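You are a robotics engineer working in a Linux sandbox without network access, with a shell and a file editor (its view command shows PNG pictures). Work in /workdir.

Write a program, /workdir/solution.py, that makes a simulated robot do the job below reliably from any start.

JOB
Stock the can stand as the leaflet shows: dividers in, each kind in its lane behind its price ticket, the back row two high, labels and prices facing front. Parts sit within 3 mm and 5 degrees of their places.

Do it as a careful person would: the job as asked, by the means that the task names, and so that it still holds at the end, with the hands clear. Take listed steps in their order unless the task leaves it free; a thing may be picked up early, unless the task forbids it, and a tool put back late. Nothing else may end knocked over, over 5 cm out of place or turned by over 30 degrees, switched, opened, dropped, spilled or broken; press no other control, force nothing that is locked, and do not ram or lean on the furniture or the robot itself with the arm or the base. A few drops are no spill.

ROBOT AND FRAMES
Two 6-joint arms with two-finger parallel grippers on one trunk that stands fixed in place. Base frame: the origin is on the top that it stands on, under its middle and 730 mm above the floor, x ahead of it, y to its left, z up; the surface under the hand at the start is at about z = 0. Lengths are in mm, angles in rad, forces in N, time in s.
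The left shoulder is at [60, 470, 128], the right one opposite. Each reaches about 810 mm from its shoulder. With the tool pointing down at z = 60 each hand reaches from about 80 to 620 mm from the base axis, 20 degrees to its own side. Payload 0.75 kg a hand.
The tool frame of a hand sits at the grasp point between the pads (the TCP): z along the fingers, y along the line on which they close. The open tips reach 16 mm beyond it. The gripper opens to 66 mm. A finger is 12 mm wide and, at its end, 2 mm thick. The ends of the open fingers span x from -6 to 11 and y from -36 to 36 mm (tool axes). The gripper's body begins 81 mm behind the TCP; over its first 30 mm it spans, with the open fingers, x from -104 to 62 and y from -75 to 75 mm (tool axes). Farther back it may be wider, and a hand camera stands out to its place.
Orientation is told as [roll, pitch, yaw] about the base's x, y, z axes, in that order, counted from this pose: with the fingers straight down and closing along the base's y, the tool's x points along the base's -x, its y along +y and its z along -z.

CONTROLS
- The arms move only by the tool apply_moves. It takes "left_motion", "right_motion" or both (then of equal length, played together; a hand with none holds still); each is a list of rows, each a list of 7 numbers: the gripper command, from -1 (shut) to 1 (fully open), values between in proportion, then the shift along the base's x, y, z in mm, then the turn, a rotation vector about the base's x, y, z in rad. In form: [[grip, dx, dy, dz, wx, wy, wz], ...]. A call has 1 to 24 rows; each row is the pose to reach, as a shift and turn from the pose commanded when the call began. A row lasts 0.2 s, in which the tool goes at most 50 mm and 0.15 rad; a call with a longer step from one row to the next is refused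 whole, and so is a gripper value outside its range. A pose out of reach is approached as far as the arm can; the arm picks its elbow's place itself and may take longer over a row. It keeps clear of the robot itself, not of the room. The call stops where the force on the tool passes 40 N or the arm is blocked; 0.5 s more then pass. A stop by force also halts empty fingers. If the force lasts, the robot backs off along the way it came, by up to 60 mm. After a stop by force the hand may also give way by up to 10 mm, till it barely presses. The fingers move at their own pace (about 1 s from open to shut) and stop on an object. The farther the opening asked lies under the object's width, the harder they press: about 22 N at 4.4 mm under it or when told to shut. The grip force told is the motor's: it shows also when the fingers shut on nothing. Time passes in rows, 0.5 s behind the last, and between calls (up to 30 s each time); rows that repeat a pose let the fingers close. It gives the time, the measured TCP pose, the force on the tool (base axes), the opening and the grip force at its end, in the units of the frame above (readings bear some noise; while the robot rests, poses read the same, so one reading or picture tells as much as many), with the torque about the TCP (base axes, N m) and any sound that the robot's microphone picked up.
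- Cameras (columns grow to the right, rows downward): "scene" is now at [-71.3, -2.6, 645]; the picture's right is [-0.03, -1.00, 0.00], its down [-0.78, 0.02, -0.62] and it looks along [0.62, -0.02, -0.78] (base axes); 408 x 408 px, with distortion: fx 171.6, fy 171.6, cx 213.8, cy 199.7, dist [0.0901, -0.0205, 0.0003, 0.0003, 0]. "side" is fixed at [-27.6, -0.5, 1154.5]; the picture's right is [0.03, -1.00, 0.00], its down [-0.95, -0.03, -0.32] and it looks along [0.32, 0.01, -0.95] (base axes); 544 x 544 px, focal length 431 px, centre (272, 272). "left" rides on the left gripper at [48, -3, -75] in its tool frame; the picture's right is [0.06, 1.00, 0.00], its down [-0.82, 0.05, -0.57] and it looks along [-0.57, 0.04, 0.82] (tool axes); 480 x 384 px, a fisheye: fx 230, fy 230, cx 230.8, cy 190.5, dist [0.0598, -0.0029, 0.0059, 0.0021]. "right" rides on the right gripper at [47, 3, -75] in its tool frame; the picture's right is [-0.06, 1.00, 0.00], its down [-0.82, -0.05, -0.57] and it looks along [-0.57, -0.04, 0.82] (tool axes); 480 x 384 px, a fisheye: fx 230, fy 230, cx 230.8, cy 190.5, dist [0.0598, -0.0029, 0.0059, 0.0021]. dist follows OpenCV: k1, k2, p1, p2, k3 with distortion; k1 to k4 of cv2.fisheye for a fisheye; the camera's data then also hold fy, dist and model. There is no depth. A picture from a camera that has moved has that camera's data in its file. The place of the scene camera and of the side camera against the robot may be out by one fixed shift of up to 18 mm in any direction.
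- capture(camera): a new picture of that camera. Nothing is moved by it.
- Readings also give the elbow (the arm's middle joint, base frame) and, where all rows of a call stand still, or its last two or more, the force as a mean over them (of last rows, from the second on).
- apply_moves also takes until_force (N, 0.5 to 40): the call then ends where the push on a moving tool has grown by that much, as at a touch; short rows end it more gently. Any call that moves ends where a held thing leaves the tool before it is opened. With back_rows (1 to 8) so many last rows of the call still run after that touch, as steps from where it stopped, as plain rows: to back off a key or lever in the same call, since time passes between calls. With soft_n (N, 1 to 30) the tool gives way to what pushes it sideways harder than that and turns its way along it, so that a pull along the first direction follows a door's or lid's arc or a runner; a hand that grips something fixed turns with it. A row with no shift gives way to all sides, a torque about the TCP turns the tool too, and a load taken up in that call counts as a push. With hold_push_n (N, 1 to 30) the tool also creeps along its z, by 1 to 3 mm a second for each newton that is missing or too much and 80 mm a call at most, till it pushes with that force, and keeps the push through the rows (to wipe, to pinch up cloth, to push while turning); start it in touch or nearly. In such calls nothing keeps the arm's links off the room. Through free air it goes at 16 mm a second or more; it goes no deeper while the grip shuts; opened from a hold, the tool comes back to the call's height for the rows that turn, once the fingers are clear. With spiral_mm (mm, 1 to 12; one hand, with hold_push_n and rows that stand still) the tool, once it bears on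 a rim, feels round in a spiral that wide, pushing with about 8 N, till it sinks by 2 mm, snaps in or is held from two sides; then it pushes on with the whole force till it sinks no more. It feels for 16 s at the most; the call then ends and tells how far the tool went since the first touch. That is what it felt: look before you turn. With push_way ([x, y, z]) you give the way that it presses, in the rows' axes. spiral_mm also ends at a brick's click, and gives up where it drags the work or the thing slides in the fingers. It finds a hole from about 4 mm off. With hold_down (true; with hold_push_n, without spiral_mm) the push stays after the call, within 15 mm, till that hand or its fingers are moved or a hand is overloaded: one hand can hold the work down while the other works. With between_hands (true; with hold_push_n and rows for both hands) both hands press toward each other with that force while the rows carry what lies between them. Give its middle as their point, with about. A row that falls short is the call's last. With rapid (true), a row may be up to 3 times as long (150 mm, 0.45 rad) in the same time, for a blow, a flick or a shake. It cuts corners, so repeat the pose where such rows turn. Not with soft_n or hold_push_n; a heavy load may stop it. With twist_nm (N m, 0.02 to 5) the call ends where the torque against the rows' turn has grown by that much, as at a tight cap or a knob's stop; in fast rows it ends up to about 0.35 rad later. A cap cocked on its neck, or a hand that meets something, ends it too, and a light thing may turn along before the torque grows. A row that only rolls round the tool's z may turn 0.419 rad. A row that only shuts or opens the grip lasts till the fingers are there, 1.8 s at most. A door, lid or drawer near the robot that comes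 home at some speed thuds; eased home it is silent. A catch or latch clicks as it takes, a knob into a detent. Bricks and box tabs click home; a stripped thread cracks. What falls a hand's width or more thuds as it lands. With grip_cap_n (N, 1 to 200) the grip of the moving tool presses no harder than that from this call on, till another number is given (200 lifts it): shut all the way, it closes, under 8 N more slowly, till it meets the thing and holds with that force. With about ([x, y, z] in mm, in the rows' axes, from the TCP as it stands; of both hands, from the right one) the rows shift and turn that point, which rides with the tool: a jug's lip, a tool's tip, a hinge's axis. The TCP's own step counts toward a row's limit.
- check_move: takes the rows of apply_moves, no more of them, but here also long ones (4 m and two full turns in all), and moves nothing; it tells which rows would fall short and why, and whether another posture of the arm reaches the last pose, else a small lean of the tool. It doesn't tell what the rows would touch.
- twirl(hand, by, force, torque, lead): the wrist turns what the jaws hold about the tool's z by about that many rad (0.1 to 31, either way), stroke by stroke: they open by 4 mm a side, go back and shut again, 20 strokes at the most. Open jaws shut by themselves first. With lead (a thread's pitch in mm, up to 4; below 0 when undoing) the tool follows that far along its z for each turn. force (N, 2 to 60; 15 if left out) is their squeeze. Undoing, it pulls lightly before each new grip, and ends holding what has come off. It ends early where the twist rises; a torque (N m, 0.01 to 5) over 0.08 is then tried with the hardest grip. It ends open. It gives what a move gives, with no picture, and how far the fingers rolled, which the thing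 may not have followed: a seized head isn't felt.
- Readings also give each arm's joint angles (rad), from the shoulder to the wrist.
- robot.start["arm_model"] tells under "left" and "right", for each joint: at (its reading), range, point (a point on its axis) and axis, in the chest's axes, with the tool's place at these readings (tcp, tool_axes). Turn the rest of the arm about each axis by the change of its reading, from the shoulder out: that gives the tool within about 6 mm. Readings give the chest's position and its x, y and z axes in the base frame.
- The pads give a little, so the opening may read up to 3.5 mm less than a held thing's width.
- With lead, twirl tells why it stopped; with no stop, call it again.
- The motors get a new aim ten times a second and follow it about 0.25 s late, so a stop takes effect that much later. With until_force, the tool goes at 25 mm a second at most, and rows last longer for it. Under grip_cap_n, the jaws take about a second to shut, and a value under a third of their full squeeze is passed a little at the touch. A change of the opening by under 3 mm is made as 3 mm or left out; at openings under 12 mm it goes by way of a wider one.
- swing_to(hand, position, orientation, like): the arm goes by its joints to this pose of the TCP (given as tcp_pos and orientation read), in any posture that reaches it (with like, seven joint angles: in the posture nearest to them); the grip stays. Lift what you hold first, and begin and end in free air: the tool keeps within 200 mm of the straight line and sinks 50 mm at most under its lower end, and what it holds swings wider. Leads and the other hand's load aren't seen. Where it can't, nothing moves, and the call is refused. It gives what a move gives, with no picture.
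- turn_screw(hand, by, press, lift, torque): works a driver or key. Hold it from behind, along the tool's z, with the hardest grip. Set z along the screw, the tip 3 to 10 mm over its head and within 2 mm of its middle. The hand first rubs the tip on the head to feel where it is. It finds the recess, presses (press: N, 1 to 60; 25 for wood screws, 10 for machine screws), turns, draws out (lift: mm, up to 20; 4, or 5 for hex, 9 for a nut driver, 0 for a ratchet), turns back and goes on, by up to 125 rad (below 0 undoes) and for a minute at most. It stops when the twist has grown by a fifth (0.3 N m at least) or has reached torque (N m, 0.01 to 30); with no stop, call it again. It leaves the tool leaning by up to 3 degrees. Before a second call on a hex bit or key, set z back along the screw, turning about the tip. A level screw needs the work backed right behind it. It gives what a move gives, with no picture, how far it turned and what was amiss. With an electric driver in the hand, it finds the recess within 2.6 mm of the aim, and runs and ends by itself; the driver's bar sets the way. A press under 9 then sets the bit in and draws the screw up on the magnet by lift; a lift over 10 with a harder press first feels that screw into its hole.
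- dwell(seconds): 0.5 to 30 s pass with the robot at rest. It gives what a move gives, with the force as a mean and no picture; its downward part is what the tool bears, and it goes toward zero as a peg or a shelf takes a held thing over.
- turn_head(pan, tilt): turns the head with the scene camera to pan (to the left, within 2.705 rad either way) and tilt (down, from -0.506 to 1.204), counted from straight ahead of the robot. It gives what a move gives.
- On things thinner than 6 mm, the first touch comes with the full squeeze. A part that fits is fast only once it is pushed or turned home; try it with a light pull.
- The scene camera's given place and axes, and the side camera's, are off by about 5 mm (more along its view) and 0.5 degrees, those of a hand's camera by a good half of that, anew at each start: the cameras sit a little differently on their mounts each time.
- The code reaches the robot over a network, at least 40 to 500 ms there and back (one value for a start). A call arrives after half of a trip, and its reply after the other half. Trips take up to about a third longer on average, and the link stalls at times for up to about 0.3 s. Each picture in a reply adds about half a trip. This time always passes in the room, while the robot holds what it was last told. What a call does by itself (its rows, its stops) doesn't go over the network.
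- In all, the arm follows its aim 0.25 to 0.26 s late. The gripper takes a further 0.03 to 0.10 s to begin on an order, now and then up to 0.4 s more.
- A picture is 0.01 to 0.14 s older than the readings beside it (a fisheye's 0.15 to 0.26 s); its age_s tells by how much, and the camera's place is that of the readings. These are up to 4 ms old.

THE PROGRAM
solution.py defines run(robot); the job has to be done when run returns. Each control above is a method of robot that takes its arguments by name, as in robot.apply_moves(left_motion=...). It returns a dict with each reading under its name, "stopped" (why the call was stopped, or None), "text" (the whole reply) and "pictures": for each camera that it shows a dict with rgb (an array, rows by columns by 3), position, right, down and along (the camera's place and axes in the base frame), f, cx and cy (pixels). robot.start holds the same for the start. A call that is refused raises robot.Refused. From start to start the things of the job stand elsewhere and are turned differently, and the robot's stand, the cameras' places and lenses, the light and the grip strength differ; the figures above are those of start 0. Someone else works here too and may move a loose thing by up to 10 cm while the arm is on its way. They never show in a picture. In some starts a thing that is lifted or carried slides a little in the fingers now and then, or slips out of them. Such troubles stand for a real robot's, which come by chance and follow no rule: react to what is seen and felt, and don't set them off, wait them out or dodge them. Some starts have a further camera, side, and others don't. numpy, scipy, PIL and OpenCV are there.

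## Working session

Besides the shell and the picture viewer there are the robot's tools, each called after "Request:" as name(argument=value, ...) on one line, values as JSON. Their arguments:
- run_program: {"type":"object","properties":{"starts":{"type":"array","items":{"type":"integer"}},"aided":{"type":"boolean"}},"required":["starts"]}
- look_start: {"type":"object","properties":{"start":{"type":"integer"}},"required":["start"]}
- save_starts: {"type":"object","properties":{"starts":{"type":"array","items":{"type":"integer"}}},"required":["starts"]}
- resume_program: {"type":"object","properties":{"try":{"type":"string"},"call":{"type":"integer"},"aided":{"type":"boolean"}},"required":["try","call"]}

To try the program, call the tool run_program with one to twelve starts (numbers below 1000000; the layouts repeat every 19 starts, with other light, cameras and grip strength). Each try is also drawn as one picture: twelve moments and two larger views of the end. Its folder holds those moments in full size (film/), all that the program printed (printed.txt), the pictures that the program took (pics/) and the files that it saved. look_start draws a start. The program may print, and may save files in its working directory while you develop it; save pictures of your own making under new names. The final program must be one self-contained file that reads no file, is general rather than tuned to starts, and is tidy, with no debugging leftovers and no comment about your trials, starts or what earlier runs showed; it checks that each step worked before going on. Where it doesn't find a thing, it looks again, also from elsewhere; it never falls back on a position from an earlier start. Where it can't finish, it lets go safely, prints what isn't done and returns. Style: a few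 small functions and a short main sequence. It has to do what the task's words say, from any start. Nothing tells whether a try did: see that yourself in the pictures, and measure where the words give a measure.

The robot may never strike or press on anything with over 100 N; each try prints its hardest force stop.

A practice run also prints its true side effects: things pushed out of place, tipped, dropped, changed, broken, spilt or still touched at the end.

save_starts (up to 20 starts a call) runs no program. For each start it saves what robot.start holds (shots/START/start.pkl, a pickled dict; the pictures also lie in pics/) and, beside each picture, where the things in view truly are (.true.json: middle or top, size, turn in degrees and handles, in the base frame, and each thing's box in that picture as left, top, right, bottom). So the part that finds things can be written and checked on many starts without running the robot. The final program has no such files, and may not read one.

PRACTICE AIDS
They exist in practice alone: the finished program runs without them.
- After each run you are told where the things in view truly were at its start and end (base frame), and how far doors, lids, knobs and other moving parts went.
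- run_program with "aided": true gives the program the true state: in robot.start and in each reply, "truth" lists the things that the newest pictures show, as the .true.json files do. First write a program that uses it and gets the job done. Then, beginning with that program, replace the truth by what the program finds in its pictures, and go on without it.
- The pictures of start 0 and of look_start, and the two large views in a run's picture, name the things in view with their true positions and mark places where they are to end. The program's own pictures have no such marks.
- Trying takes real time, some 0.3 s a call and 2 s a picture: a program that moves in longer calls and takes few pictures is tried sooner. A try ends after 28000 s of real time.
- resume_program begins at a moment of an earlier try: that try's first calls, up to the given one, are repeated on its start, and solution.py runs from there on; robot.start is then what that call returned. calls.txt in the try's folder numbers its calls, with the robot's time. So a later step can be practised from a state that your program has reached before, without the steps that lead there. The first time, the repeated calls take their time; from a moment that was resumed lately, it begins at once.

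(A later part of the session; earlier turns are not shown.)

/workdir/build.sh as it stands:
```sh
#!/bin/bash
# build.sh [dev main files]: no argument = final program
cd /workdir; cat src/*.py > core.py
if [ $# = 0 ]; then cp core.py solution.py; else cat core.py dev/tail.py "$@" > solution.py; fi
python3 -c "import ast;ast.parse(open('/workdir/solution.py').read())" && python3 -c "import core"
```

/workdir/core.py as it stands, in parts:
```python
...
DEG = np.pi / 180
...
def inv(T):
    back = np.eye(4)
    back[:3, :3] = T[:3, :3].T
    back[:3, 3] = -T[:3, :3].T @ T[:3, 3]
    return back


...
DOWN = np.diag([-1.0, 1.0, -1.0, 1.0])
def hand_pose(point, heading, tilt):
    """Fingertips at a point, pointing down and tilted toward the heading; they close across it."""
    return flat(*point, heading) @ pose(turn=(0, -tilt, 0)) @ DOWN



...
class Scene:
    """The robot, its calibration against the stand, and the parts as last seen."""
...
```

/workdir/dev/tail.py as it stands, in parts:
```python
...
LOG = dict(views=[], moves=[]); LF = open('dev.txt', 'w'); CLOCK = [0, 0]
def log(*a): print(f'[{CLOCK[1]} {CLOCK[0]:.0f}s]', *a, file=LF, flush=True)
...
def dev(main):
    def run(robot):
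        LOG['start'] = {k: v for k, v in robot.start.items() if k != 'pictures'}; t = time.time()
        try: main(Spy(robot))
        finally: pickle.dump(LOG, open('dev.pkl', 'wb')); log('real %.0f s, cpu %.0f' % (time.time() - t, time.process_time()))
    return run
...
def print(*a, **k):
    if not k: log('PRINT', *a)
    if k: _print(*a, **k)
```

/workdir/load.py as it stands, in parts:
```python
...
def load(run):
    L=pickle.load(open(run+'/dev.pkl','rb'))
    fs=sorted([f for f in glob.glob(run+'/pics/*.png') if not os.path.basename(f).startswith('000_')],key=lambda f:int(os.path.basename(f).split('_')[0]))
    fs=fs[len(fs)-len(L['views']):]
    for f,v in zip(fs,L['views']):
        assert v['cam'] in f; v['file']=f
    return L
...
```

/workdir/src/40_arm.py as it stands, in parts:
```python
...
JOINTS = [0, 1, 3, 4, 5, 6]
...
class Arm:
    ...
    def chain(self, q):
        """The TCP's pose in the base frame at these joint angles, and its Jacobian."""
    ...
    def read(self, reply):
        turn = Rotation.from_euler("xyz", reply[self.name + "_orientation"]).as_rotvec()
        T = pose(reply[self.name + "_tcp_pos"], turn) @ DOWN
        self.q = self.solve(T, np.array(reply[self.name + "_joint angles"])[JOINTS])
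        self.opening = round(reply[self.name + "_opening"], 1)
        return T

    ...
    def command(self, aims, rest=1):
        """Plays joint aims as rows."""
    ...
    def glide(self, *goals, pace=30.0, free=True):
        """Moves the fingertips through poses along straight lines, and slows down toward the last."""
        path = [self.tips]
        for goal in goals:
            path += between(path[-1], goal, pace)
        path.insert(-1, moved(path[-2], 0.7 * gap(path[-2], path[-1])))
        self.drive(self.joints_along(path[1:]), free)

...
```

View /workdir/v/a.png

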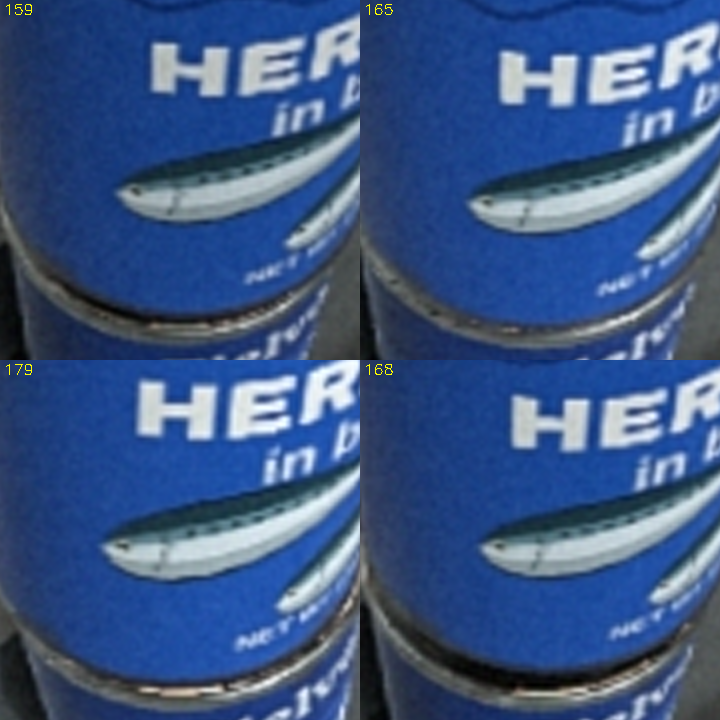

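```bash
cd /workdir && cat > t36.py <<'E'
from load import *
import matplotlib
E
python3 -c "import matplotlib" 2>&1; cat plot.py | head -30; cat > t36.py <<'E'
from load import *
from plot import *
import sys
rows=[]
for run in glob.glob('runs/019_*'):
    L=pickle.load(open(run+'/dev.pkl','rb'))
    for m in L['moves']:
        if len(m['aims'])==1 and m['held']:
            da=m['aims'][0]-(m['q0']+m['lag0']); dq=m['q']-m['q0']
            if np.abs(da).max()>1e-6: rows.append((da*1e3,dq*1e3,m['lag0']*1e3,m['q0'],m['call'],run))
print(len(rows))
n=0
for da,dq,l,q,c,run in rows:
    if abs(da[1])<3 and np.abs(da[3:]).max()>1 and n<45: n+=1; print(run[-3:],c,'da',da,'dq',dq,'q',q[[2,3,4]].round(2))
E
python3 t36.py
```

```text
Traceback (most recent call last):
  File "<string>", line 1, in <module>
    import matplotlib
ModuleNotFoundError: No module named 'matplotlib'
import numpy as np,cv2
def plots(series,out,cols=3,w=420,h=260):
    ims=[]
    for title,curves in series:
        im=np.full((h,w,3),255,np.uint8); X=np.concatenate([np.asarray(c[0],float) for c in curves]); Y=np.concatenate([np.asarray(c[1],float) for c in curves])
        x0,x1,y0,y1=X.min(),X.max()+1e-9,Y.min(),Y.max()+1e-9
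        for (x,y),col in zip(curves,[(200,0,0),(0,0,220),(0,150,0),(0,150,200),(150,0,150),(100,100,100)]*5):
            P=np.c_[15+(np.asarray(x)-x0)/(x1-x0)*(w-30),h-15-(np.asarray(y)-y0)/(y1-y0)*(h-45)].astype(np.int32)
            cv2.polylines(im,[P],False,col,1,cv2.LINE_AA)
            for p in P: cv2.circle(im,tuple(int(a) for a in p),2,col,-1)
        cv2.putText(im,f'{title} x[{x0:.3g},{x1:.3g}] y[{y0:.3g},{y1:.3g}]',(4,14),cv2.FONT_HERSHEY_SIMPLEX,.45,(0,0,0),1); ims.append(im)
    from mont import mont; mont(ims,out,cols)
258
rt8 70 da [ 0.  -0.  -0.  -8.8 -0.4  8.7] dq [ -0.3   2.   -1.1 -11.4  -0.9  10.2] q [ 1.3 -0.1  1. ]
rt8 71 da [  0.    0.    0.   10.    7.1 -10.5] dq [ -0.3   2.2   1.2   9.2   4.7 -11.9] q [ 1.3 -0.1  1. ]
rt8 72 da [ 0.  -0.  -0.  -7.7 -9.2 10. ] dq [-0.8  1.2 -0.5  0.1 -2.6  2.1] q [ 1.3 -0.1  1. ]
rt8 92 da [ 0.  -0.  -0.  -8.2 -6.5 -2.3] dq [ -3.8  -1.    1.5  -0.2  -3.8 -11.9] q [ 1.1 -0.1  1.3]
rt8 93 da [ 0.  -0.  -0.  13.2 -3.3  8.5] dq [ -0.3  -0.1   0.3   8.3 -11.8   7.6] q [ 1.1 -0.1  1.3]
rt8 94 da [ 0.   0.   0.  -5.9 11.5 -8.5] dq [ 1.3 -0.5  3.3 -8.7  6.5  1.3] q [ 1.1 -0.1  1.3]
rt8 95 da [  0.   -0.   -0.    7.2 -11.1  -1.1] dq [-0.7 -1.5  2.2 11.3 -5.5 -8.1] q [ 1.1 -0.1  1.3]
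rt8 96 da [ 0.   0.   0.  -8.6  1.5  9.8] dq [-0.3 -3.   6.1 -4.1 -7.6  6. ] q [ 1.1 -0.1  1.3]
rt8 103 da [  0.   -0.   -0.    3.6 -13.7  -8.6] dq [ -0.6   2.4  -3.8   0.9 -11.3  -5.1] q [ 1.  -0.1  1.4]
rt8 104 da [ 0.   0.   0.   2.9 12.6  5.2] dq [ 0.4 -0.8  1.4  2.   1.4 -0.1] q [ 1.  -0.1  1.4]
rt8 115 da [  0.   -0.   -0.1   1.9 -18.2  -7.4] dq [ -3.3   3.3   1.6   3.6 -14.1  -2.7] q [ 0.9 -0.1  1.4]
rt8 116 da [ 0.   0.   0.   5.8  9.3 -3. ] dq [-0.3  6.3 -5.9  6.7 16.8 -9. ] q [ 0.9 -0.1  1.4]
rt8 118 da [ 0.  -0.  -0.   1.1 -7.7 10.1] dq [-0.4 -2.6 -2.2  3.6 -4.9  7.1] q [ 0.9 -0.1  1.4]
rt8 128 da [  0.   -0.   -0.   -4.6 -10.5  15.2] dq [-0.7  5.1 -1.5 -3.7 -3.5 13.6] q [ 0.9 -0.1  1.4]
rt8 136 da [  0.   -0.   -0.  -16.6  -6.2   2.2] dq [ -0.6  -1.5   2.7 -15.3  -8.   -2.2] q [ 1.1 -0.1  1.3]
rt8 147 da [  0.   -0.   -0.  -16.5 -17.2  10.5] dq [  1.8   6.6  -6.  -18.4  -6.   11.5] q [ 1.  -0.1  1.4]
rt8 158 da [  0.   -0.   -0.  -16.6  -1.7  11.8] dq [ -1.5   0.6  -2.  -13.3   0.2  10.5] q [ 1.  -0.1  1.4]
rt8 165 da [ 0.  -0.  -0.  10.9 -7.5 -8.7] dq [ 0.1  0.  -0.5  5.8 -4.2 -3.6] q [ 1.2 -0.1  1.2]
rt8 166 da [ 0.  -0.  -0.   1.8 -2.4  1.8] dq [ 0.4 -1.1  0.7  4.  -6.6  1.2] q [ 1.2 -0.1  1.2]
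rt8 225 da [ 0.  -0.  -0.  -9.4 -4.  -0.7] dq [-0.3 -1.1  0.1 -5.3  0.9  0.6] q [ 1.1 -0.1  1. ]
rt8 226 da [ 0.  -0.  -0.   9.3 -2.8 -2.8] dq [  0.4  -0.7   7.8   0.7 -14.6  -4.7] q [ 1.1 -0.1  1. ]
rt8 235 da [  0.    0.    0.   19.5  10.3 -11.6] dq [ 0.1  3.5 -6.4 13.1 11.7 -8.5] q [ 1.1 -0.1  1. ]
rt8 237 da [  0.   -0.   -0.  -10.7  -8.8  11.9] dq [  2.8  -4.4   0.7 -16.1  -4.4  16.6] q [ 1.1 -0.1  1. ]
rt8 249 da [  0.    0.    0.    2.7  16.1 -10.8] dq [ 0.4 -0.6  1.6  4.5  1.3 -4.4] q [ 1.  -0.1  1.1]
rt8 250 da [ 0.   0.   0.  -8.9  2.1  0.1] dq [ -0.2   1.3  -4.7   1.4  12.2 -10.5] q [ 1.  -0.1  1.1]
rt8 261 da [  0.   -0.   -0.    2.8 -13.3   1.7] dq [-0.   0.8 -3.8  0.7  1.8  7. ] q [ 1.1 -0.1  1. ]
rt8 269 da [  0.   -0.   -0.    2.8 -11.9  -0.3] dq [-0.3 -0.2 -8.4  2.3  1.  -2. ] q [ 0.9 -0.1  1.2]
rt8 271 da [ 0.   0.   0.1  0.3 21.6 -0.3] dq [ 0.   1.3 -2.3 -0.2  5.  -0.1] q [ 0.9 -0.1  1.2]
rt8 273 da [  0.   -0.   -0.   -0.7 -18.5   5.5] dq [ 0.6  1.9 -4.2 -3.  -5.3  1.6] q [ 0.9 -0.1  1.2]
rt8 284 da [ 0.  -0.  -0.   5.4  3.5 -5.2] dq [ 1.4 -5.1  9.6 -1.7 -5.2  3.2] q [ 0.9 -0.1  1.2]
rt8 285 da [ 0.  -0.  -0.  -6.7 -6.9 -3.5] dq [ 0.4 -0.5 -1.2  0.1 -1.5 -5. ] q [ 0.9 -0.1  1.2]
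rt8 286 da [ 0.  -0.  -0.  -2.  -2.2  9.1] dq [-0.3 -2.4  5.  -1.7 -8.4 -0.1] q [ 0.9 -0.1  1.2]
rt8 297 da [  0.   -0.   -0.   -8.9  -2.8 -10.5] dq [ -0.4  -2.7   4.7  -5.   -6.  -11.1] q [ 1.  -0.1  1.1]
rt8 298 da [ 0.  -0.  -0.   8.7 -5.6  9.5] dq [ 0.5 -1.5  2.6 -1.3 -4.6  8. ] q [ 1.  -0.1  1.1]
rt8 299 da [ 0.  -0.  -0.   1.2 -3.6 -8.6] dq [ -3.6  -0.9  -0.5  11.1  -9.9 -11.2] q [ 1.  -0.1  1.1]
rt8 307 da [ 0.   0.   0.  -9.2 15.3 -7.4] dq [-0.  -0.8  1.6 -5.7  1.3 -0.8] q [ 1.  -0.1  1.1]
rt8 318 da [ 0.  -0.  -0.1  3.3 -6.1  9.2] dq [ -0.5  -1.2   4.1   2.5 -10.4   7.5] q [ 0.9 -0.1  1.1]
rt8 319 da [ 0.  -0.  -0.   2.  -3.9 -9.8] dq [ 0.3 -1.  -2.   5.3 -1.1 -6.5] q [ 1.  -0.1  1.1]
rt8 346 da [  0.   -0.   -0.    8.1  -1.9 -11.4] dq [ 0.9  3.   1.   4.2 -2.  -5.2] q [ 1.3 -0.1  1.2]
rt8 347 da [ 0.  -0.  -0.  -9.5 -2.2 -0.3] dq [ -0.2   1.   -0.5  -0.1  -0.8 -11. ] q [ 1.3 -0.1  1.2]
rt8 367 da [ 0.   0.   0.  -6.2 13.8  8.9] dq [ 0.4 -1.2  2.6 -6.7  7.3  8.6] q [ 1.3 -0.   1.3]
rt8 368 da [  0.   -0.   -0.    8.  -11.3 -10.4] dq [ 2.   1.2 -2.3 -0.3  1.2  1. ] q [ 1.3 -0.   1.3]
rt8 376 da [  0.    0.    0.  -21.4  15.7  12.7] dq [ -4.1  -2.4   2.6 -11.9  11.3   0.6] q [ 1.4 -0.   1.2]
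rt8 378 da [  0.   -0.   -0.   13.5 -13.8 -14.5] dq [ -0.1  -2.2   0.2  14.  -11.9 -18.2] q [ 1.4 -0.   1.2]
rt8 379 da [ 0.   0.   0.  -9.6 10.4 12.2] dq [-0.  -2.5  2.9 -7.1  2.4  3.7] q [ 1.4 -0.   1.2]
```

```bash
cd /workdir && cat > dev/m4.py <<'E'
def main(robot):
    scene = Scene(robot); scene.state[:3] = -296, 29, 0; arm = scene.left; rng = np.random.default_rng(1)
    arm.glide(hand_pose((110, 90, 280), -40 * DEG, 20 * DEG)); arm.glide(hand_pose((110, 90, 260), -40 * DEG, 20 * DEG))
    def swing(aim):
        T = arm.chain(aim)[0]; like = np.insert(aim, 2, 0.0); t = CLOCK[0]
        r = robot.swing_to(hand='left', position=T[:3, 3].tolist(), orientation=Rotation.from_matrix((T @ inv(DOWN))[:3, :3]).as_euler('xyz').tolist(), like=like.tolist())
        arm.read(r); arm.aim = aim; return r
    for mode in 'swing', 'rows':
        for i in range(40):
            da = np.zeros(6); j = [0, 1, 2, 3, 4, 5, 3, 4][(i // 5) % 8]; da[j] = (0.012 if i % 5 == 0 else 0.003) * (1 if i < 30 else -1) * (-3 if j == 1 and i % 5 == 0 else 1)* (-1 if j == 1 and i % 5 else 1)
            q0, t = arm.q, CLOCK[0]
            try:
                if mode == 'swing': r = swing(arm.aim + da)
                else: arm.command([arm.aim + da])
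            except robot.Refused as e: log('REF', e); continue
            if i == 0 and mode == 'swing': log(r['text'])
            log(mode, j, da[j] * 1e3, (arm.q - q0) * 1e3, 'lag', (arm.aim - arm.q) * 1e3, 't %.1f' % (CLOCK[0] - t))
run = dev(main)
E
./build.sh dev/m4.py
```

```text
(no output)
```

Request:
run_program(starts=[1], aided=true)

```text
start 1: the program ran to its end; ended at 105 s after 82 calls; force stops 0; side effects: none; picture: runs/020_start1/film.png
truly, at the start (base frame, mm): divider middle [371.0, 228.0, 52.0], turned -79.0 degrees; divider middle [377.0, 201.0, 52.0], turned -79.0 degrees; divider middle [382.0, 173.0, 52.0], turned -79.0 degrees; blue price ticket middle [284.0, -231.0, 27.0], turned -102.0 degrees; yellow price ticket middle [206.0, -214.0, 27.0], turned -102.0 degrees; red price ticket middle [323.0, -239.0, 27.0], turned -102.0 degrees; green price ticket middle [245.0, -223.0, 27.0], turned -102.0 degrees; herring can middle [249.0, 425.0, 48.0], turned -63.0 degrees; pineapple can middle [241.0, -489.0, 48.0], turned -50.0 degrees; tomato paste can middle [322.0, 333.0, 48.0], turned -95.0 degrees; baked beans can middle [323.0, -480.0, 48.0], turned -107.0 degrees; herring can middle [405.0, 324.0, 48.0], turned -145.0 degrees; pineapple can middle [396.0, -388.0, 48.0], turned -96.0 degrees; tomato paste can middle [331.0, 416.0, 48.0], turned -106.0 degrees; baked beans can middle [406.0, -470.0, 48.0], turned -133.0 degrees; herring can middle [414.0, 406.0, 48.0], turned -146.0 degrees
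truly, at the end (base frame, mm): divider middle [371.0, 228.0, 52.0], turned -79.0 degrees; divider middle [377.0, 201.0, 52.0], turned -79.0 degrees; divider middle [382.0, 173.0, 52.0], turned -79.0 degrees; blue price ticket middle [284.0, -231.0, 27.0], turned -102.0 degrees; yellow price ticket middle [206.0, -214.0, 27.0], turned -102.0 degrees; red price ticket middle [323.0, -239.0, 27.0], turned -102.0 degrees; green price ticket middle [245.0, -223.0, 27.0], turned -102.0 degrees; herring can middle [249.0, 425.0, 48.0], turned -63.0 degrees; pineapple can middle [241.0, -489.0, 48.0], turned -50.0 degrees; tomato paste can middle [322.0, 333.0, 48.0], turned -95.0 degrees; baked beans can middle [323.0, -480.0, 48.0], turned -107.0 degrees; herring can middle [405.0, 324.0, 48.0], turned -145.0 degrees; pineapple can middle [396.0, -388.0, 48.0], turned -96.0 degrees; tomato paste can middle [331.0, 416.0, 48.0], turned -106.0 degrees; baked beans can middle [406.0, -470.0, 48.0], turned -133.0 degrees; herring can middle [414.0, 406.0, 48.0], turned -146.0 degrees
```

```bash
cd /workdir && sed -E 's/ +/ /g; s/\[ /[/g; s/ [0-9]+s\]/]/' runs/020_start1/dev.txt | cut -c1-170 | grep -v '^right_\|^chest\|^head'
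```

```text
[1] glide left [110. 90. 280.] miss [0.2 0.6 -1.1 0.1 0.2 -0.1] op 65.9 F [-9.3, 12.8, -9.6]
[2] glide left [110. 90. 260.] miss [0.5 -0.9 -1.2 0.2 0.1 -0.1] op 65.9 F [11.8, -13.3, 8.2]
[3] clock: 6.9
left_tcp_pos: [400.1, 58.0, 273.1]
left_orientation: [0.003, -0.346, -0.712]
left_contact_force: [10.7, -13.6, 7.7]
left_torque: [0.13, 0.19, -0.04]
left_opening: 65.9
left_grip_force: 0.0
left_joint angles: [0.906, 0.436, 0.0, 0.841, -0.068, 1.527, 0.187]
left_elbow: [172.1, 328.0, 375.1]
[3] swing 0 12.0 [11.7 -5.9 13.4 -1.4 -8.2 1.2] lag [2.9 -42.3 -8. -1.7 2.4 3.3] t 1.1
[4] swing 0 3.0 [2.9 -0.8 1. -1. 0. 2.8] lag [2.9 -41.5 -9. -0.7 2.4 0.4] t 1.1
[5] swing 0 3.0 [3.5 0.6 -2.3 -1.2 2. 3.2] lag [2.4 -42. -6.7 0.4 0.4 -2.8] t 1.1
[6] swing 0 3.0 [4.1 0.3 -1.5 -1.7 1.5 -0.9] lag [1.3 -42.3 -5.2 2.1 -1.1 -1.9] t 1.1
[7] swing 0 3.0 [4. -2.2 3.1 0.5 -2. -1.8] lag [0.3 -40.1 -8.4 1.6 0.9 -0.1] t 1.2
[8] swing 1 -36.00000000000001 [1. -28.4 -3.8 -1.3 3.9 0.6] lag [-0.8 -47.7 -4.5 2.9 -3. -0.8] t 1.3
[9] swing 1 -3.0 [-0.3 -6.1 -0.7 0.1 -0.4 1. ] lag [-0.4 -44.6 -3.8 2.9 -2.6 -1.8] t 1.1
[10] swing 1 -3.0 [-0.3 -8.9 6.5 0.7 -4.9 -0.5] lag [-0.2 -38.7 -10.4 2.1 2.3 -1.3] t 1.1
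[11] swing 1 -3.0 [0.2 -0.3 -0.9 -0.1 1.2 0.1] lag [-0.4 -41.4 -9.4 2.2 1. -1.5] t 1.1
[12] swing 1 -3.0 [0. -1.5 -2.1 0.2 4.6 -0.2] lag [-0.4 -42.9 -7.3 2. -3.5 -1.2] t 1.1
[13] swing 2 12.0 [0.2 -1.4 8.7 -0.3 -3.1 0.8] lag [-0.7 -41.5 -4. 2.4 -0.5 -2. ] t 1.1
[14] swing 2 3.0 [-0. -1.9 4.5 2. -2.9 0.1] lag [-0.6 -39.5 -5.4 0.4 2.4 -2.1] t 1.2
[15] swing 2 3.0 [-0.4 1.6 -0.8 1.6 2.9 -2.3] lag [-0.2 -41.2 -1.6 -1.3 -0.5 0.2] t 1.2
[16] swing 2 3.0 [-0.4 -1.8 4.4 2.3 -2. -0.3] lag [0.2 -39.3 -3. -3.5 1.5 0.5] t 1.1
[17] swing 2 3.0 [0.7 0.2 0.3 -1.8 1.9 0.7] lag [-0.5 -39.5 -0.3 -1.7 -0.5 -0.3] t 1.2
[18] swing 3 12.0 [0.2 -1.7 1.5 5.1 4.3 1.8] lag [-0.6 -37.8 -1.8 5.2 -4.8 -2.1] t 1.0
[19] swing 3 3.0 [-0.5 -0.7 0.4 2.1 -0.1 -0.6] lag [-0.1 -37.1 -2.2 6.1 -4.7 -1.5] t 1.1
[20] swing 3 3.0 [0.3 -1.9 2.4 -0.5 -2.5 0.3] lag [-0.5 -35.2 -4.6 9.6 -2.2 -1.8] t 1.2
[21] swing 3 3.0 [0.4 1.7 -0.5 16.2 1.9 -3.9] lag [-0.8 -37. -4. -3.6 -4.1 2.1] t 1.1
[22] swing 3 3.0 [0.4 -3. 4.9 -1.4 -4.7 2.3] lag [-1.3 -33.9 -8.9 0.8 0.5 -0.3] t 1.2
[23] swing 4 12.0 [-0.5 0.5 -1.8 3.6 8.7 -0.4] lag [-0.8 -34.5 -7.1 -2.8 3.9 0.2] t 1.1
[24] swing 4 3.0 [-0.3 -0.5 0. 0.1 0.4 -0.3] lag [-0.5 -34. -7.1 -2.9 6.4 0.4] t 1.2
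[25] swing 4 3.0 [0.3 -0. 4.4 -1.1 0.9 0.7] lag [-0.8 -34. -11.5 -1.8 8.5 -0.2] t 1.1
[26] swing 4 3.0 [-0.3 -0.1 -0.5 1.2 6.5 -0.2] lag [-0.5 -33.8 -11. -3. 4.9 -0. ] t 1.1
[27] swing 4 3.0 [-0. 0.3 -1.1 -1.2 5.1 0.1] lag [-0.5 -34.1 -9.9 -1.8 2.8 -0.1] t 1.2
[28] swing 5 12.0 [0. -1.4 1.4 0.1 -1.2 4.7] lag [-0.5 -32.7 -11.4 -1.9 4. 7.2] t 1.1
[29] swing 5 3.0 [0.1 -0.9 0. -0.8 0.8 7.6] lag [-0.6 -31.8 -11.4 -1.1 3.2 2.6] t 1.2
[30] swing 5 3.0 [0.2 0. -0.7 -0.1 0.7 0.1] lag [-0.8 -31.9 -10.6 -1. 2.5 5.4] t 1.1
[31] swing 5 3.0 [-1. -0.6 0.2 2.3 -0.2 1.8] lag [0.2 -31.3 -10.9 -3.3 2.7 6.6] t 1.2
[32] swing 5 3.0 [0.2 -0.7 1.2 0.2 -0.5 2.1] lag [-0.1 -30.6 -12. -3.5 3.3 7.5] t 1.1
[33] swing 3 -12.0 [0.5 0.1 -2.1 -12. 4.4 3.5] lag [-0.6 -30.7 -9.9 -3.6 -1.2 4.1] t 1.1
[34] swing 3 -3.0 [-0.3 -2. 2.6 -0.3 -2.5 -0.2] lag [-0.3 -28.7 -12.5 -6.2 1.4 4.3] t 1.2
[35] swing 3 -3.0 [-0.5 0.6 -2.4 -8.1 1.4 2.4] lag [0.2 -29.3 -10.1 -1.1 0. 1.9] t 1.2
[36] swing 3 -3.0 [0.4 1. -2.3 -2.1 1.7 0.3] lag [-0.2 -30.3 -7.9 -2. -1.7 1.6] t 1.2
[37] swing 3 -3.0 [0.4 -1.8 2.3 -0.5 -2.4 0.4] lag [-0.6 -28.5 -10.2 -4.5 0.7 1.2] t 1.1
[38] swing 4 -12.0 [0.3 0.1 -0.2 -1.7 -2.7 3. ] lag [-0.8 -28.6 -10. -2.7 -8.6 -1.8] t 1.2
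[39] swing 4 -3.0 [-0.4 0.4 -2.8 0.7 -5.9 -1.6] lag [-0.4 -29. -7.2 -3.5 -5.7 -0.3] t 1.2
[40] swing 4 -3.0 [0.1 -1.4 1.5 -0.7 -3.1 0. ] lag [-0.5 -27.6 -8.7 -2.8 -5.7 -0.3] t 1.3
[41] swing 4 -3.0 [-0.4 1.1 -3.9 -0. 1.8 -0.6] lag [-0.1 -28.7 -4.8 -2.8 -10.5 0.3] t 1.1
[42] swing 4 -3.0 [-0.2 -1.9 5.6 -0.7 -16.9 -0.1] lag [0.1 -26.8 -10.5 -2. 3.4 0.4] t 1.2
[43] rows 0 12.0 [11. 1.2 -1.8 -2.1 2.1 1. ] lag [1.1 -28. -8.7 0.1 1.4 -0.6] t 1.4
[44] rows 0 3.0 [1.5 -2.8 4.6 -1. -3.6 1.6] lag [2.6 -25.1 -13.3 1.1 5. -2.2] t 1.4
[45] rows 0 3.0 [0.4 2.5 -7.9 5.1 8.3 -3.9] lag [5.2 -27.7 -5.5 -4.1 -3.3 1.7] t 1.3
[46] rows 0 3.0 [2.8 -1.3 0.5 0.3 -1.3 0.6] lag [5.4 -26.4 -5.9 -4.3 -2. 1.1] t 1.3
[47] rows 0 3.0 [3.1 0.6 -2.6 -0.4 -0. -0.1] lag [5.4 -27. -3.4 -3.9 -2. 1.2] t 1.3
[48] rows 1 -36.00000000000001 [0.4 -20.1 2.5 0.8 -2. -1.2] lag [4.9 -42.9 -5.9 -4.7 0. 2.4] t 1.3
[49] rows 1 -3.0 [1.2 -0.1 -4. -2. 6.5 0.9] lag [3.8 -45.8 -1.9 -2.7 -6.5 1.4] t 1.4
[50] rows 1 -3.0 [0.6 -2.7 -1.1 -1.1 -1.1 2.1] lag [3.1 -46.1 -0.8 -1.6 -5.4 -0.6] t 1.3
[51] rows 1 -3.0 [0.7 -1. -1. -0.2 2. 0.5] lag [2.5 -48.1 0.2 -1.4 -7.4 -1.1] t 1.2
[52] rows 1 -3.0 [-0.3 -5.2 3.1 1.8 -4.4 -0.6] lag [2.8 -45.9 -2.9 -3.1 -3. -0.5] t 1.4
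[53] rows 2 12.0 [-0. -6. 15.1 -0.1 -3.8 -1.1] lag [2.8 -39.8 -6. -3. 0.9 0.6] t 1.3
[54] rows 2 3.0 [0.1 -0.5 0.4 -0. 0.1 0. ] lag [2.8 -39.4 -3.4 -3. 0.8 0.6] t 1.3
[55] rows 2 3.0 [1.6 -1.9 3.3 -2.6 -0.9 1.6] lag [1.2 -37.4 -3.8 -0.4 1.7 -1. ] t 1.3
[56] rows 2 3.0 [0.2 0.3 3.2 -0. 2.7 -1.3] lag [1. -37.7 -4. -0.4 -1. 0.2] t 1.3
[57] rows 2 3.0 [0.7 -2.3 11. -1.2 -3.3 1.4] lag [0.3 -35.4 -12. 0.8 2.3 -1.2] t 1.3
[58] rows 3 12.0 [-0.4 -0. -1.7 14.3 0.7 -1.1] lag [0.7 -35.4 -10.3 -1.5 1.6 -0. ] t 1.3
[59] rows 3 3.0 [0.1 0.2 -2. -0. 1.9 -0.1] lag [0.7 -35.5 -8.2 1.5 -0.2 0. ] t 1.2
[60] rows 3 3.0 [0.2 -1.4 0.3 -0.5 -0.8 0.1] lag [0.4 -34.1 -8.5 5. 0.6 -0.1] t 1.5
[61] rows 3 3.0 [1.4 -0.6 0.2 -0.5 0.5 1.3] lag [-1. -33.6 -8.7 8.5 0.1 -1.4] t 1.3
[62] rows 3 3.0 [0.1 0.2 -2.1 5.5 3.7 -0.1] lag [-1.1 -33.8 -6.6 6. -3.7 -1.2] t 1.4
[63] rows 4 12.0 [-0.1 -0. -1.6 -0. 7.7 0.9] lag [-0.9 -33.8 -5. 6.1 0.6 -2.2] t 1.3
[64] rows 4 3.0 [0.1 0. -1.5 -0. 1.4 -0. ] lag [-1. -33.8 -3.5 6.1 2.2 -2.2] t 1.4
[65] rows 4 3.0 [-0. -1. 1.5 1. 2.4 -0.8] lag [-1. -32.7 -5. 5.1 2.7 -1.3] t 1.3
[66] rows 4 3.0 [0.1 -0.5 0.4 -0. 0.1 0. ] lag [-1. -32.3 -5.4 5.1 5.7 -1.3] t 1.3
[67] rows 4 3.0 [0.5 -2.1 2.6 -1.1 4.8 0.7] lag [-1.5 -30.1 -8. 6.1 3.8 -2. ] t 1.3
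[68] rows 5 12.0 [-0.2 0.6 -1.7 3.1 2.1 8.1] lag [-1.3 -30.8 -6.3 3.1 1.7 1.8] t 1.4
[69] rows 5 3.0 [0.4 -1.2 1.9 -0.2 -0.6 0.4] lag [-1.8 -29.5 -8.2 3.2 2.3 4.4] t 1.3
[70] rows 5 3.0 [-0.8 -1.9 3.1 4.5 -2.5 5.7] lag [-1. -27.6 -11.3 -1.3 4.8 1.7] t 1.4
[71] rows 5 3.0 [-0.1 1.5 -4.1 0. 2.6 -0.2] lag [-1. -29.2 -7.2 -1.3 2.2 4.8] t 1.3
[72] rows 5 3.0 [0.2 -1. -0.9 -0.5 6.8 6.9] lag [-1.2 -28.2 -6.3 -0.8 -4.5 1. ] t 1.4
[73] rows 3 -12.0 [-0.2 -0.5 -1.3 -12. -2.6 1.5] lag [-0.9 -27.7 -5.1 -0.8 -1.9 -0.5] t 1.3
[74] rows 3 -3.0 [-0.3 -1.8 5. 0.6 -5.5 -0.2] lag [-0.6 -26. -10.1 -4.4 3.6 -0.3] t 1.3
[75] rows 3 -3.0 [-0.1 -0. -0.7 0.1 0.7 -0.2] lag [-0.5 -25.9 -9.5 -7.5 2.9 -0.2] t 1.3
[76] rows 3 -3.0 [0.3 0.3 -7.3 -6.7 5.5 -0.1] lag [-0.8 -26.2 -2.2 -3.8 -2.6 -0.1] t 1.3
[77] rows 3 -3.0 [-0.1 -0.4 0.6 0. -0.2 -0.1] lag [-0.7 -25.8 -2.8 -6.8 -2.4 0. ] t 1.4
[78] rows 4 -12.0 [0. -1.5 2.6 -7.5 -6.5 0.1] lag [-0.7 -24.4 -5.4 0.6 -7.9 -0.1] t 1.2
[79] rows 4 -3.0 [0.4 1.2 -1.6 -0.5 -9.8 0.1] lag [-1.1 -25.6 -3.8 1.2 -1.1 -0.1] t 1.3
[80] rows 4 -3.0 [-0.1 -0.4 0.6 0.1 -0.2 -0.1] lag [-0.9 -25.2 -4.4 1.1 -3.8 0. ] t 1.4
[81] rows 4 -3.0 [-0. 0.2 -0.6 0. 0.4 -0. ] lag [-0.9 -25.4 -3.8 1.1 -7.3 0. ] t 1.4
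[82] rows 4 -3.0 [-0.5 -0.6 4.6 1. -13.4 -0.5] lag [-0.5 -24.8 -8.3 0.2 3.2 0.5] t 1.3
[82] real 58 s, cpu 1
```

```bash
cd /workdir && cat > dev/m4.py <<'E'
def main(robot):
    scene = Scene(robot); scene.state[:3] = -296, 29, 0; arm = scene.left; rng = np.random.default_rng(1); LOG['raw'] = []
    arm.glide(hand_pose((110, 90, 280), -40 * DEG, 20 * DEG)); arm.glide(hand_pose((110, 90, 260), -40 * DEG, 20 * DEG))
    def rec(tag, da):
        r = robot.last; LOG['raw'].append(dict(tag=tag, da=da, aim=arm.aim, q=arm.q, joints=r['left_joint angles'], pos=r['left_tcp_pos'], ori=r['left_orientation'], elbow=r['left_elbow'], t=CLOCK[0], force=r['left_contact_force']))
    for i in range(8): arm.command([arm.aim]); rec('still', np.zeros(6))
    for i in range(5): arm.read(robot.dwell(seconds=2)); rec('dwell', np.zeros(6))
    for j in 0, 2, 3, 4, 5, 1:
        for i in range(14):
            da = np.zeros(6); da[j] = 0.003 * (1 if i < 7 else -1) * (-2 if j == 1 else 1)
            arm.command([arm.aim + da]); rec('step', da)
run = dev(main)
E
./build.sh dev/m4.py
```

```text
(no output)
```

Request:
run_program(starts=[1], aided=true)

```text
start 1: the program ran to its end; ended at 144 s after 99 calls; force stops 0; side effects: none; picture: runs/021_start1/film.png
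truly, at the start (base frame, mm): divider middle [371.0, 228.0, 52.0], turned -79.0 degrees; divider middle [377.0, 201.0, 52.0], turned -79.0 degrees; divider middle [382.0, 173.0, 52.0], turned -79.0 degrees; blue price ticket middle [284.0, -231.0, 27.0], turned -102.0 degrees; yellow price ticket middle [206.0, -214.0, 27.0], turned -102.0 degrees; red price ticket middle [323.0, -239.0, 27.0], turned -102.0 degrees; green price ticket middle [245.0, -223.0, 27.0], turned -102.0 degrees; herring can middle [249.0, 425.0, 48.0], turned -63.0 degrees; pineapple can middle [241.0, -489.0, 48.0], turned -50.0 degrees; tomato paste can middle [322.0, 333.0, 48.0], turned -95.0 degrees; baked beans can middle [323.0, -480.0, 48.0], turned -107.0 degrees; herring can middle [405.0, 324.0, 48.0], turned -145.0 degrees; pineapple can middle [396.0, -388.0, 48.0], turned -96.0 degrees; tomato paste can middle [331.0, 416.0, 48.0], turned -106.0 degrees; baked beans can middle [406.0, -470.0, 48.0], turned -133.0 degrees; herring can middle [414.0, 406.0, 48.0], turned -146.0 degrees
truly, at the end (base frame, mm): divider middle [371.0, 228.0, 52.0], turned -79.0 degrees; divider middle [377.0, 201.0, 52.0], turned -79.0 degrees; divider middle [382.0, 173.0, 52.0], turned -79.0 degrees; blue price ticket middle [284.0, -231.0, 27.0], turned -102.0 degrees; yellow price ticket middle [206.0, -214.0, 27.0], turned -102.0 degrees; red price ticket middle [323.0, -239.0, 27.0], turned -102.0 degrees; green price ticket middle [245.0, -223.0, 27.0], turned -102.0 degrees; herring can middle [249.0, 425.0, 48.0], turned -63.0 degrees; pineapple can middle [241.0, -489.0, 48.0], turned -50.0 degrees; tomato paste can middle [322.0, 333.0, 48.0], turned -95.0 degrees; baked beans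 can middle [323.0, -480.0, 48.0], turned -107.0 degrees; herring can middle [405.0, 324.0, 48.0], turned -145.0 degrees; pineapple can middle [396.0, -388.0, 48.0], turned -96.0 degrees; tomato paste can middle [331.0, 416.0, 48.0], turned -106.0 degrees; baked beans can middle [406.0, -470.0, 48.0], turned -133.0 degrees; herring can middle [414.0, 406.0, 48.0], turned -146.0 degrees
```

```bash
cd /workdir && cat > t37.py <<'E'
from load import *
import sys
R=pickle.load(open(sys.argv[1]+'/dev.pkl','rb'))['raw']; r0=R[0]; J=lambda r:np.array(r['joints'])[JOINTS]
print(r0)
for r in R: print(r['tag'],((r['aim']-r0['aim'])*1e3).round().astype(int),'J',((J(r)-J(r0))*1e3).round().astype(int),'q-J',((r['q']-J(r))*1e3).round().astype(int),'p',np.array(r['pos'])-r0['pos'])
E
python3 t37.py runs/021_start1 | sed -E 's/ +/ /g; s/\[ /[/g'
```

```text
{'tag': 'still', 'da': array([0., 0., 0., 0., 0., 0.]), 'aim': array([0.9, 0.4, 0.8, -0.1, 1.5, 0.2]), 'q': array([0.9, 0.4, 0.8, -0.1, 1.5, 0.2]), 'joints': [0.895, 0.433, 0.0, 0.843, -0.066, 1.524, 0.188], 'pos': [404.6, 61.8, 274.8], 'ori': [0.0, -0.349, -0.696], 'elbow': [173.0, 329.9, 375.0], 't': 7.0, 'force': [7.5, -8.6, 3.3]}
still [0 0 0 0 0 0] J [0 0 0 0 0 0] q-J [0 1 -3 -1 1 1] p [0. 0. 0.]
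still [0 0 0 0 0 0] J [0 0 0 0 0 0] q-J [0 1 -3 -1 1 1] p [-0.1 0.1 0.2]
still [0 0 0 0 0 0] J [0 -2 0 0 0 0] q-J [0 2 -1 -1 1 1] p [-0.3 0.3 0.4]
still [0 0 0 0 0 0] J [0 -2 0 0 0 0] q-J [0 2 -3 -1 3 1] p [-0.4 0.3 0.7]
still [0 0 0 0 0 0] J [0 -2 2 0 0 0] q-J [0 -1 -1 -1 -1 0] p [-0.5 0.4 0.9]
still [0 0 0 0 0 0] J [0 -4 2 0 0 0] q-J [0 1 0 -1 -1 0] p [-0.5 0.5 0.9]
still [0 0 0 0 0 0] J [0 -4 2 0 0 0] q-J [0 1 0 -1 -1 0] p [-0.6 0.6 1.1]
still [0 0 0 0 0 0] J [0 -4 2 -2 0 0] q-J [0 1 -1 1 0 0] p [-0.6 0.7 1.4]
dwell [0 0 0 0 0 0] J [0 -5 2 -2 0 0] q-J [0 0 -1 0 0 0] p [-0.8 0.8 2.3]
dwell [0 0 0 0 0 0] J [0 -7 3 -2 0 0] q-J [1 1 -1 -1 0 2] p [-1. 0.9 2.8]
dwell [0 0 0 0 0 0] J [0 -9 3 -2 0 0] q-J [-1 1 0 2 0 0] p [-1.2 1.4 3.4]
dwell [0 0 0 0 0 0] J [0 -9 3 -2 0 0] q-J [-1 -1 1 1 -2 0] p [-1.2 1.5 3.9]
dwell [0 0 0 0 0 0] J [0 -11 3 -2 0 0] q-J [0 2 -2 1 1 1] p [-1.3 1.3 4.4]
step [3 0 0 0 0 0] J [0 -11 3 -2 0 0] q-J [0 0 1 1 -2 1] p [-1.4 1.3 4.6]
step [6 0 0 0 0 0] J [6 -11 3 -2 0 4] q-J [-2 0 -1 0 -1 -1] p [-2.9 0.1 4.9]
step [9 0 0 0 0 0] J [6 -11 3 -4 0 2] q-J [0 1 -3 0 1 0] p [-3.6 -0.5 5.1]
step [12 0 0 0 0 0] J [9 -12 2 -4 0 2] q-J [0 1 -2 0 0 0] p [-4.4 -1.3 5.6]
step [15 0 0 0 0 0] J [13 -12 2 -4 0 2] q-J [0 -1 2 1 -2 -1] p [-6.4 -2.4 5.6]
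step [18 0 0 0 0 0] J [16 -12 2 -4 0 2] q-J [0 1 -2 1 2 -1] p [-7.9 -3.6 6. ]
step [21 0 0 0 0 0] J [20 -12 3 -4 0 2] q-J [-1 -1 1 0 -2 0] p [-9. -4.4 5.7]
step [18 0 0 0 0 0] J [20 -14 3 -4 0 0] q-J [-1 1 1 1 -1 0] p [-9. -4.4 5.8]
step [15 0 0 0 0 0] J [20 -14 3 -4 0 -1] q-J [-1 1 0 -1 0 0] p [-8.9 -4.2 6. ]
step [12 0 0 0 0 0] J [18 -14 3 -4 0 -1] q-J [-1 2 -4 0 3 -1] p [-8.2 -3.5 6.4]
step [9 0 0 0 0 0] J [13 -14 3 -4 0 -1] q-J [0 1 -3 -1 0 -1] p [-6.3 -2.3 6.5]
step [6 0 0 0 0 0] J [9 -14 5 -4 0 -3] q-J [-1 -1 0 0 -1 0] p [-4.8 -0.5 6.4]
step [3 0 0 0 0 0] J [6 -16 9 -4 -9 -1] q-J [-1 0 0 0 0 0] p [-3. -0.2 5.7]
step [0 0 0 0 0 0] J [2 -16 10 -2 -4 -1] q-J [0 0 2 0 -1 0] p [-2.6 1.7 4.6]
step [0 0 3 0 0 0] J [2 -16 10 -2 -2 -1] q-J [0 -1 2 0 -2 0] p [-2.6 2. 5. ]
step [0 0 6 0 0 0] J [0 -16 12 -2 -6 -1] q-J [0 0 0 2 0 -1] p [-2.2 1.7 4.8]
step [0 0 9 0 0 0] J [0 -18 21 -2 -11 -1] q-J [1 2 -1 1 2 -1] p [-2.1 1.9 1.9]
step [0 0 12 0 0 0] J [-1 -18 23 3 -7 -1] q-J [0 1 -2 0 -1 0] p [-2.5 2.4 1.7]
step [0 0 15 0 0 0] J [-1 -18 23 3 -7 -1] q-J [0 1 -2 0 0 -1] p [-2.5 2.5 1.9]
step [0 0 18 0 0 0] J [-1 -18 24 3 -2 -1] q-J [0 -1 1 -1 0 0] p [-3.6 3.7 1.1]
step [0 0 21 0 0 0] J [-1 -18 35 3 -9 -1] q-J [0 -1 0 1 -1 -2] p [-3.2 3.4 -2. ]
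step [0 0 18 0 0 0] J [-1 -19 35 3 -9 -1] q-J [0 0 1 1 -1 -2] p [-3.3 3.5 -1.9]
step [0 0 15 0 0 0] J [-1 -19 28 1 -6 -1] q-J [0 0 -1 1 1 0] p [-3.2 3.7 0.7]
step [0 0 12 0 0 0] J [-1 -19 23 1 -2 -1] q-J [0 -1 1 1 -1 0] p [-3.5 3.8 2.2]
step [0 0 9 0 0 0] J [-1 -19 19 1 0 -1] q-J [-1 1 -2 2 0 -1] p [-3.1 3.7 3.6]
step [0 0 6 0 0 0] J [-1 -19 12 1 0 -1] q-J [0 1 -3 0 1 -1] p [-2.8 3. 6.2]
step [0 0 3 0 0 0] J [-1 -19 12 1 0 -1] q-J [0 1 -4 0 2 -1] p [-2.8 3. 6.4]
step [0 0 0 0 0 0] J [-1 -19 9 1 0 -1] q-J [0 -1 0 2 0 -2] p [-2.8 3.2 7.5]
step [0 0 0 3 0 0] J [-1 -19 7 1 1 -1] q-J [0 0 -1 2 1 -2] p [-2.8 3.1 7.9]
step [0 0 0 6 0 0] J [-1 -19 7 1 0 -1] q-J [0 -1 -1 1 0 -1] p [-2.8 2.8 8.1]
step [0 0 0 9 0 0] J [-1 -21 0 3 5 -1] q-J [0 1 -2 0 -1 0] p [-2.9 2.6 10.6]
step [0 0 0 12 0 0] J [0 -21 0 5 3 -1] q-J [-1 2 -2 0 1 0] p [-3.1 2.3 10.7]
step [0 0 0 15 0 0] J [0 -21 0 5 3 0] q-J [0 2 -3 0 2 0] p [-3.5 1.9 10.8]
step [0 0 0 18 0 0] J [0 -21 0 5 1 0] q-J [0 1 -1 0 2 0] p [-3.6 1.9 10.6]
step [0 0 0 21 0 0] J [0 -21 0 14 3 0] q-J [1 1 0 -2 1 0] p [-5. 1. 10.4]
step [0 0 0 18 0 0] J [0 -21 0 14 3 0] q-J [1 1 0 -2 0 0] p [-5. 1. 10.3]
step [0 0 0 15 0 0] J [0 -21 2 14 1 0] q-J [1 1 -2 -2 2 0] p [-5. 0.9 10.3]
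step [0 0 0 12 0 0] J [0 -21 2 14 1 0] q-J [0 0 0 0 0 0] p [-4.8 1. 10. ]
step [0 0 0 9 0 0] J [0 -21 3 8 0 0] q-J [-1 -1 3 1 -3 0] p [-3.7 1.9 9.6]
step [0 0 0 6 0 0] J [0 -21 5 8 0 0] q-J [-1 -2 2 1 -3 0] p [-3.7 1.9 9.5]
step [0 0 0 3 0 0] J [-1 -21 5 5 0 -1] q-J [0 0 -2 0 0 0] p [-3.1 2.3 9.8]
step [0 0 0 0 0 0] J [-1 -21 5 5 0 -1] q-J [0 0 -2 0 0 0] p [-3. 2.4 9.8]
step [0 0 0 0 3 0] J [-1 -21 5 5 -2 -1] q-J [0 0 -1 0 2 0] p [-3. 2.4 9.7]
step [0 0 0 0 6 0] J [-1 -21 7 5 -2 -1] q-J [0 -1 -1 0 0 0] p [-3. 2.5 9.5]
step [0 0 0 0 9 0] J [-1 -23 7 5 0 -3] q-J [-1 2 -2 -1 1 0] p [-2.8 2.9 9.2]
step [0 0 0 0 12 0] J [-1 -23 9 5 0 -3] q-J [-1 2 -3 0 1 -1] p [-2.9 3.1 8.7]
step [0 0 0 0 15 0] J [-1 -23 9 0 10 -3] q-J [-2 1 -1 2 1 -1] p [-3.5 5.6 8. ]
step [0 0 0 0 18 0] J [-1 -23 9 0 10 -3] q-J [-2 -1 1 1 -1 -1] p [-3.5 5.6 8.4]
step [0 0 0 0 21 0] J [-1 -23 7 0 14 -3] q-J [-1 1 -1 0 2 -1] p [-3.8 6.1 8.4]
step [0 0 0 0 18 0] J [-1 -23 7 0 15 -3] q-J [-1 0 1 -1 -2 0] p [-4. 5.9 8.7]
step [0 0 0 0 15 0] J [-1 -23 2 0 19 -3] q-J [0 1 0 -1 -1 0] p [-4.2 5.9 9.8]
step [0 0 0 0 12 0] J [-1 -23 3 0 8 -3] q-J [-1 1 -1 0 1 0] p [-3. 4.6 10. ]
step [0 0 0 0 9 0] J [-1 -23 5 0 7 -3] q-J [-1 1 -1 0 1 -1] p [-3. 4.7 9.8]
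step [0 0 0 0 6 0] J [-1 -23 5 0 7 -3] q-J [-1 1 -2 0 1 0] p [-3. 4.6 9.9]
step [0 0 0 0 3 0] J [-1 -23 12 0 -4 -3] q-J [-1 -1 2 1 -3 0] p [-2. 3.5 8.1]
step [0 0 0 0 0 0] J [-1 -23 12 0 -4 -3] q-J [-1 -1 2 1 -3 -1] p [-2. 3.5 8.2]
step [0 0 0 0 0 3] J [-1 -23 10 0 -4 -3] q-J [-2 0 1 1 -1 -1] p [-1.9 3.5 8.5]
step [0 0 0 0 0 6] J [-1 -23 7 0 -4 4] q-J [0 1 0 -1 1 0] p [-1.9 3.3 9.6]
step [0 0 0 0 0 9] J [-1 -23 7 0 -2 4] q-J [0 0 -1 -1 -1 0] p [-1.9 3.3 10. ]
step [0 0 0 0 0 12] J [-1 -23 5 0 -2 9] q-J [-1 1 -2 0 1 1] p [-2. 3.2 10.6]
step [0 0 0 0 0 15] J [-1 -23 5 0 -2 9] q-J [-1 1 -3 0 2 1] p [-2. 3.2 10.8]
step [0 0 0 0 0 18] J [-1 -23 5 0 -2 9] q-J [-1 -1 0 0 -1 1] p [-2. 3.2 10.9]
step [0 0 0 0 0 21] J [-1 -23 7 0 -6 16] q-J [-1 2 -4 1 4 0] p [-1.8 3. 10.2]
step [0 0 0 0 0 18] J [-1 -23 9 0 -6 18] q-J [-1 0 -1 1 2 -2] p [-2. 3.2 9.9]
step [0 0 0 0 0 15] J [-1 -23 9 0 -6 18] q-J [-1 -1 0 1 1 -2] p [-2. 3.2 9.7]
step [0 0 0 0 0 12] J [-1 -23 10 -6 -6 18] q-J [1 0 -3 -1 3 0] p [-1.6 3.6 9.6]
step [0 0 0 0 0 9] J [-1 -25 10 0 -6 13] q-J [0 1 2 2 -1 -1] p [-2.5 2.8 9.3]
step [0 0 0 0 0 6] J [-1 -25 10 0 -7 13] q-J [0 1 2 2 0 -1] p [-2.5 2.8 9.3]
step [0 0 0 0 0 3] J [-1 -25 10 0 -7 6] q-J [0 1 1 1 0 -2] p [-2.2 3. 9.3]
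step [0 0 0 0 0 0] J [-1 -25 10 0 -7 4] q-J [1 1 0 -2 1 1] p [-2.3 3. 9.4]
step [0 -6 0 0 0 0] J [-1 -25 7 0 0 4] q-J [0 1 1 -1 -2 0] p [-2.6 3.5 10.2]
step [0 -12 0 0 0 0] J [0 -25 3 -2 5 4] q-J [-1 2 -2 1 1 0] p [-3.1 4. 11.6]
step [0 -18 0 0 0 0] J [0 -25 5 -2 -2 4] q-J [0 0 0 -1 -1 1] p [-2.4 3.3 11.9]
step [0 -24 0 0 0 0] J [0 -26 7 -2 -2 4] q-J [0 0 -1 0 0 0] p [-2.7 3.6 11.6]
step [0 -30 0 0 0 0] J [0 -32 7 -2 -4 4] q-J [-1 -1 2 0 -2 -1] p [-2.9 4.3 15. ]
step [0 -36 0 0 0 0] J [0 -35 9 -2 -4 4] q-J [0 0 0 -2 0 0] p [-3.2 4.7 15.6]
step [0 -42 0 0 0 0] J [0 -40 5 -2 1 4] q-J [0 0 -2 -1 1 0] p [-4.5 5.6 20.1]
step [0 -36 0 0 0 0] J [0 -42 5 -4 -4 4] q-J [-1 2 -4 3 4 -2] p [-3.9 5.3 20.7]
step [0 -30 0 0 0 0] J [0 -44 7 -4 -4 4] q-J [1 2 -3 0 1 0] p [-4.1 5.3 20.8]
step [0 -24 0 0 0 0] J [0 -44 5 -4 -4 4] q-J [0 2 -2 2 2 -1] p [-4.1 5.3 21.1]
step [0 -18 0 0 0 0] J [0 -44 5 -4 0 4] q-J [0 2 -2 1 1 -1] p [-4.4 5.9 21.3]
step [0 -12 0 0 0 0] J [0 -44 9 -4 -7 4] q-J [0 1 -1 1 -1 -1] p [-3.7 5.1 20.4]
step [0 -6 0 0 0 0] J [0 -44 10 -4 -6 4] q-J [0 2 -3 1 2 0] p [-4. 5.5 19.9]
step [0 0 0 0 0 0] J [0 -42 9 -4 -6 4] q-J [1 0 -2 0 3 0] p [-4.3 5.2 19.9]
```

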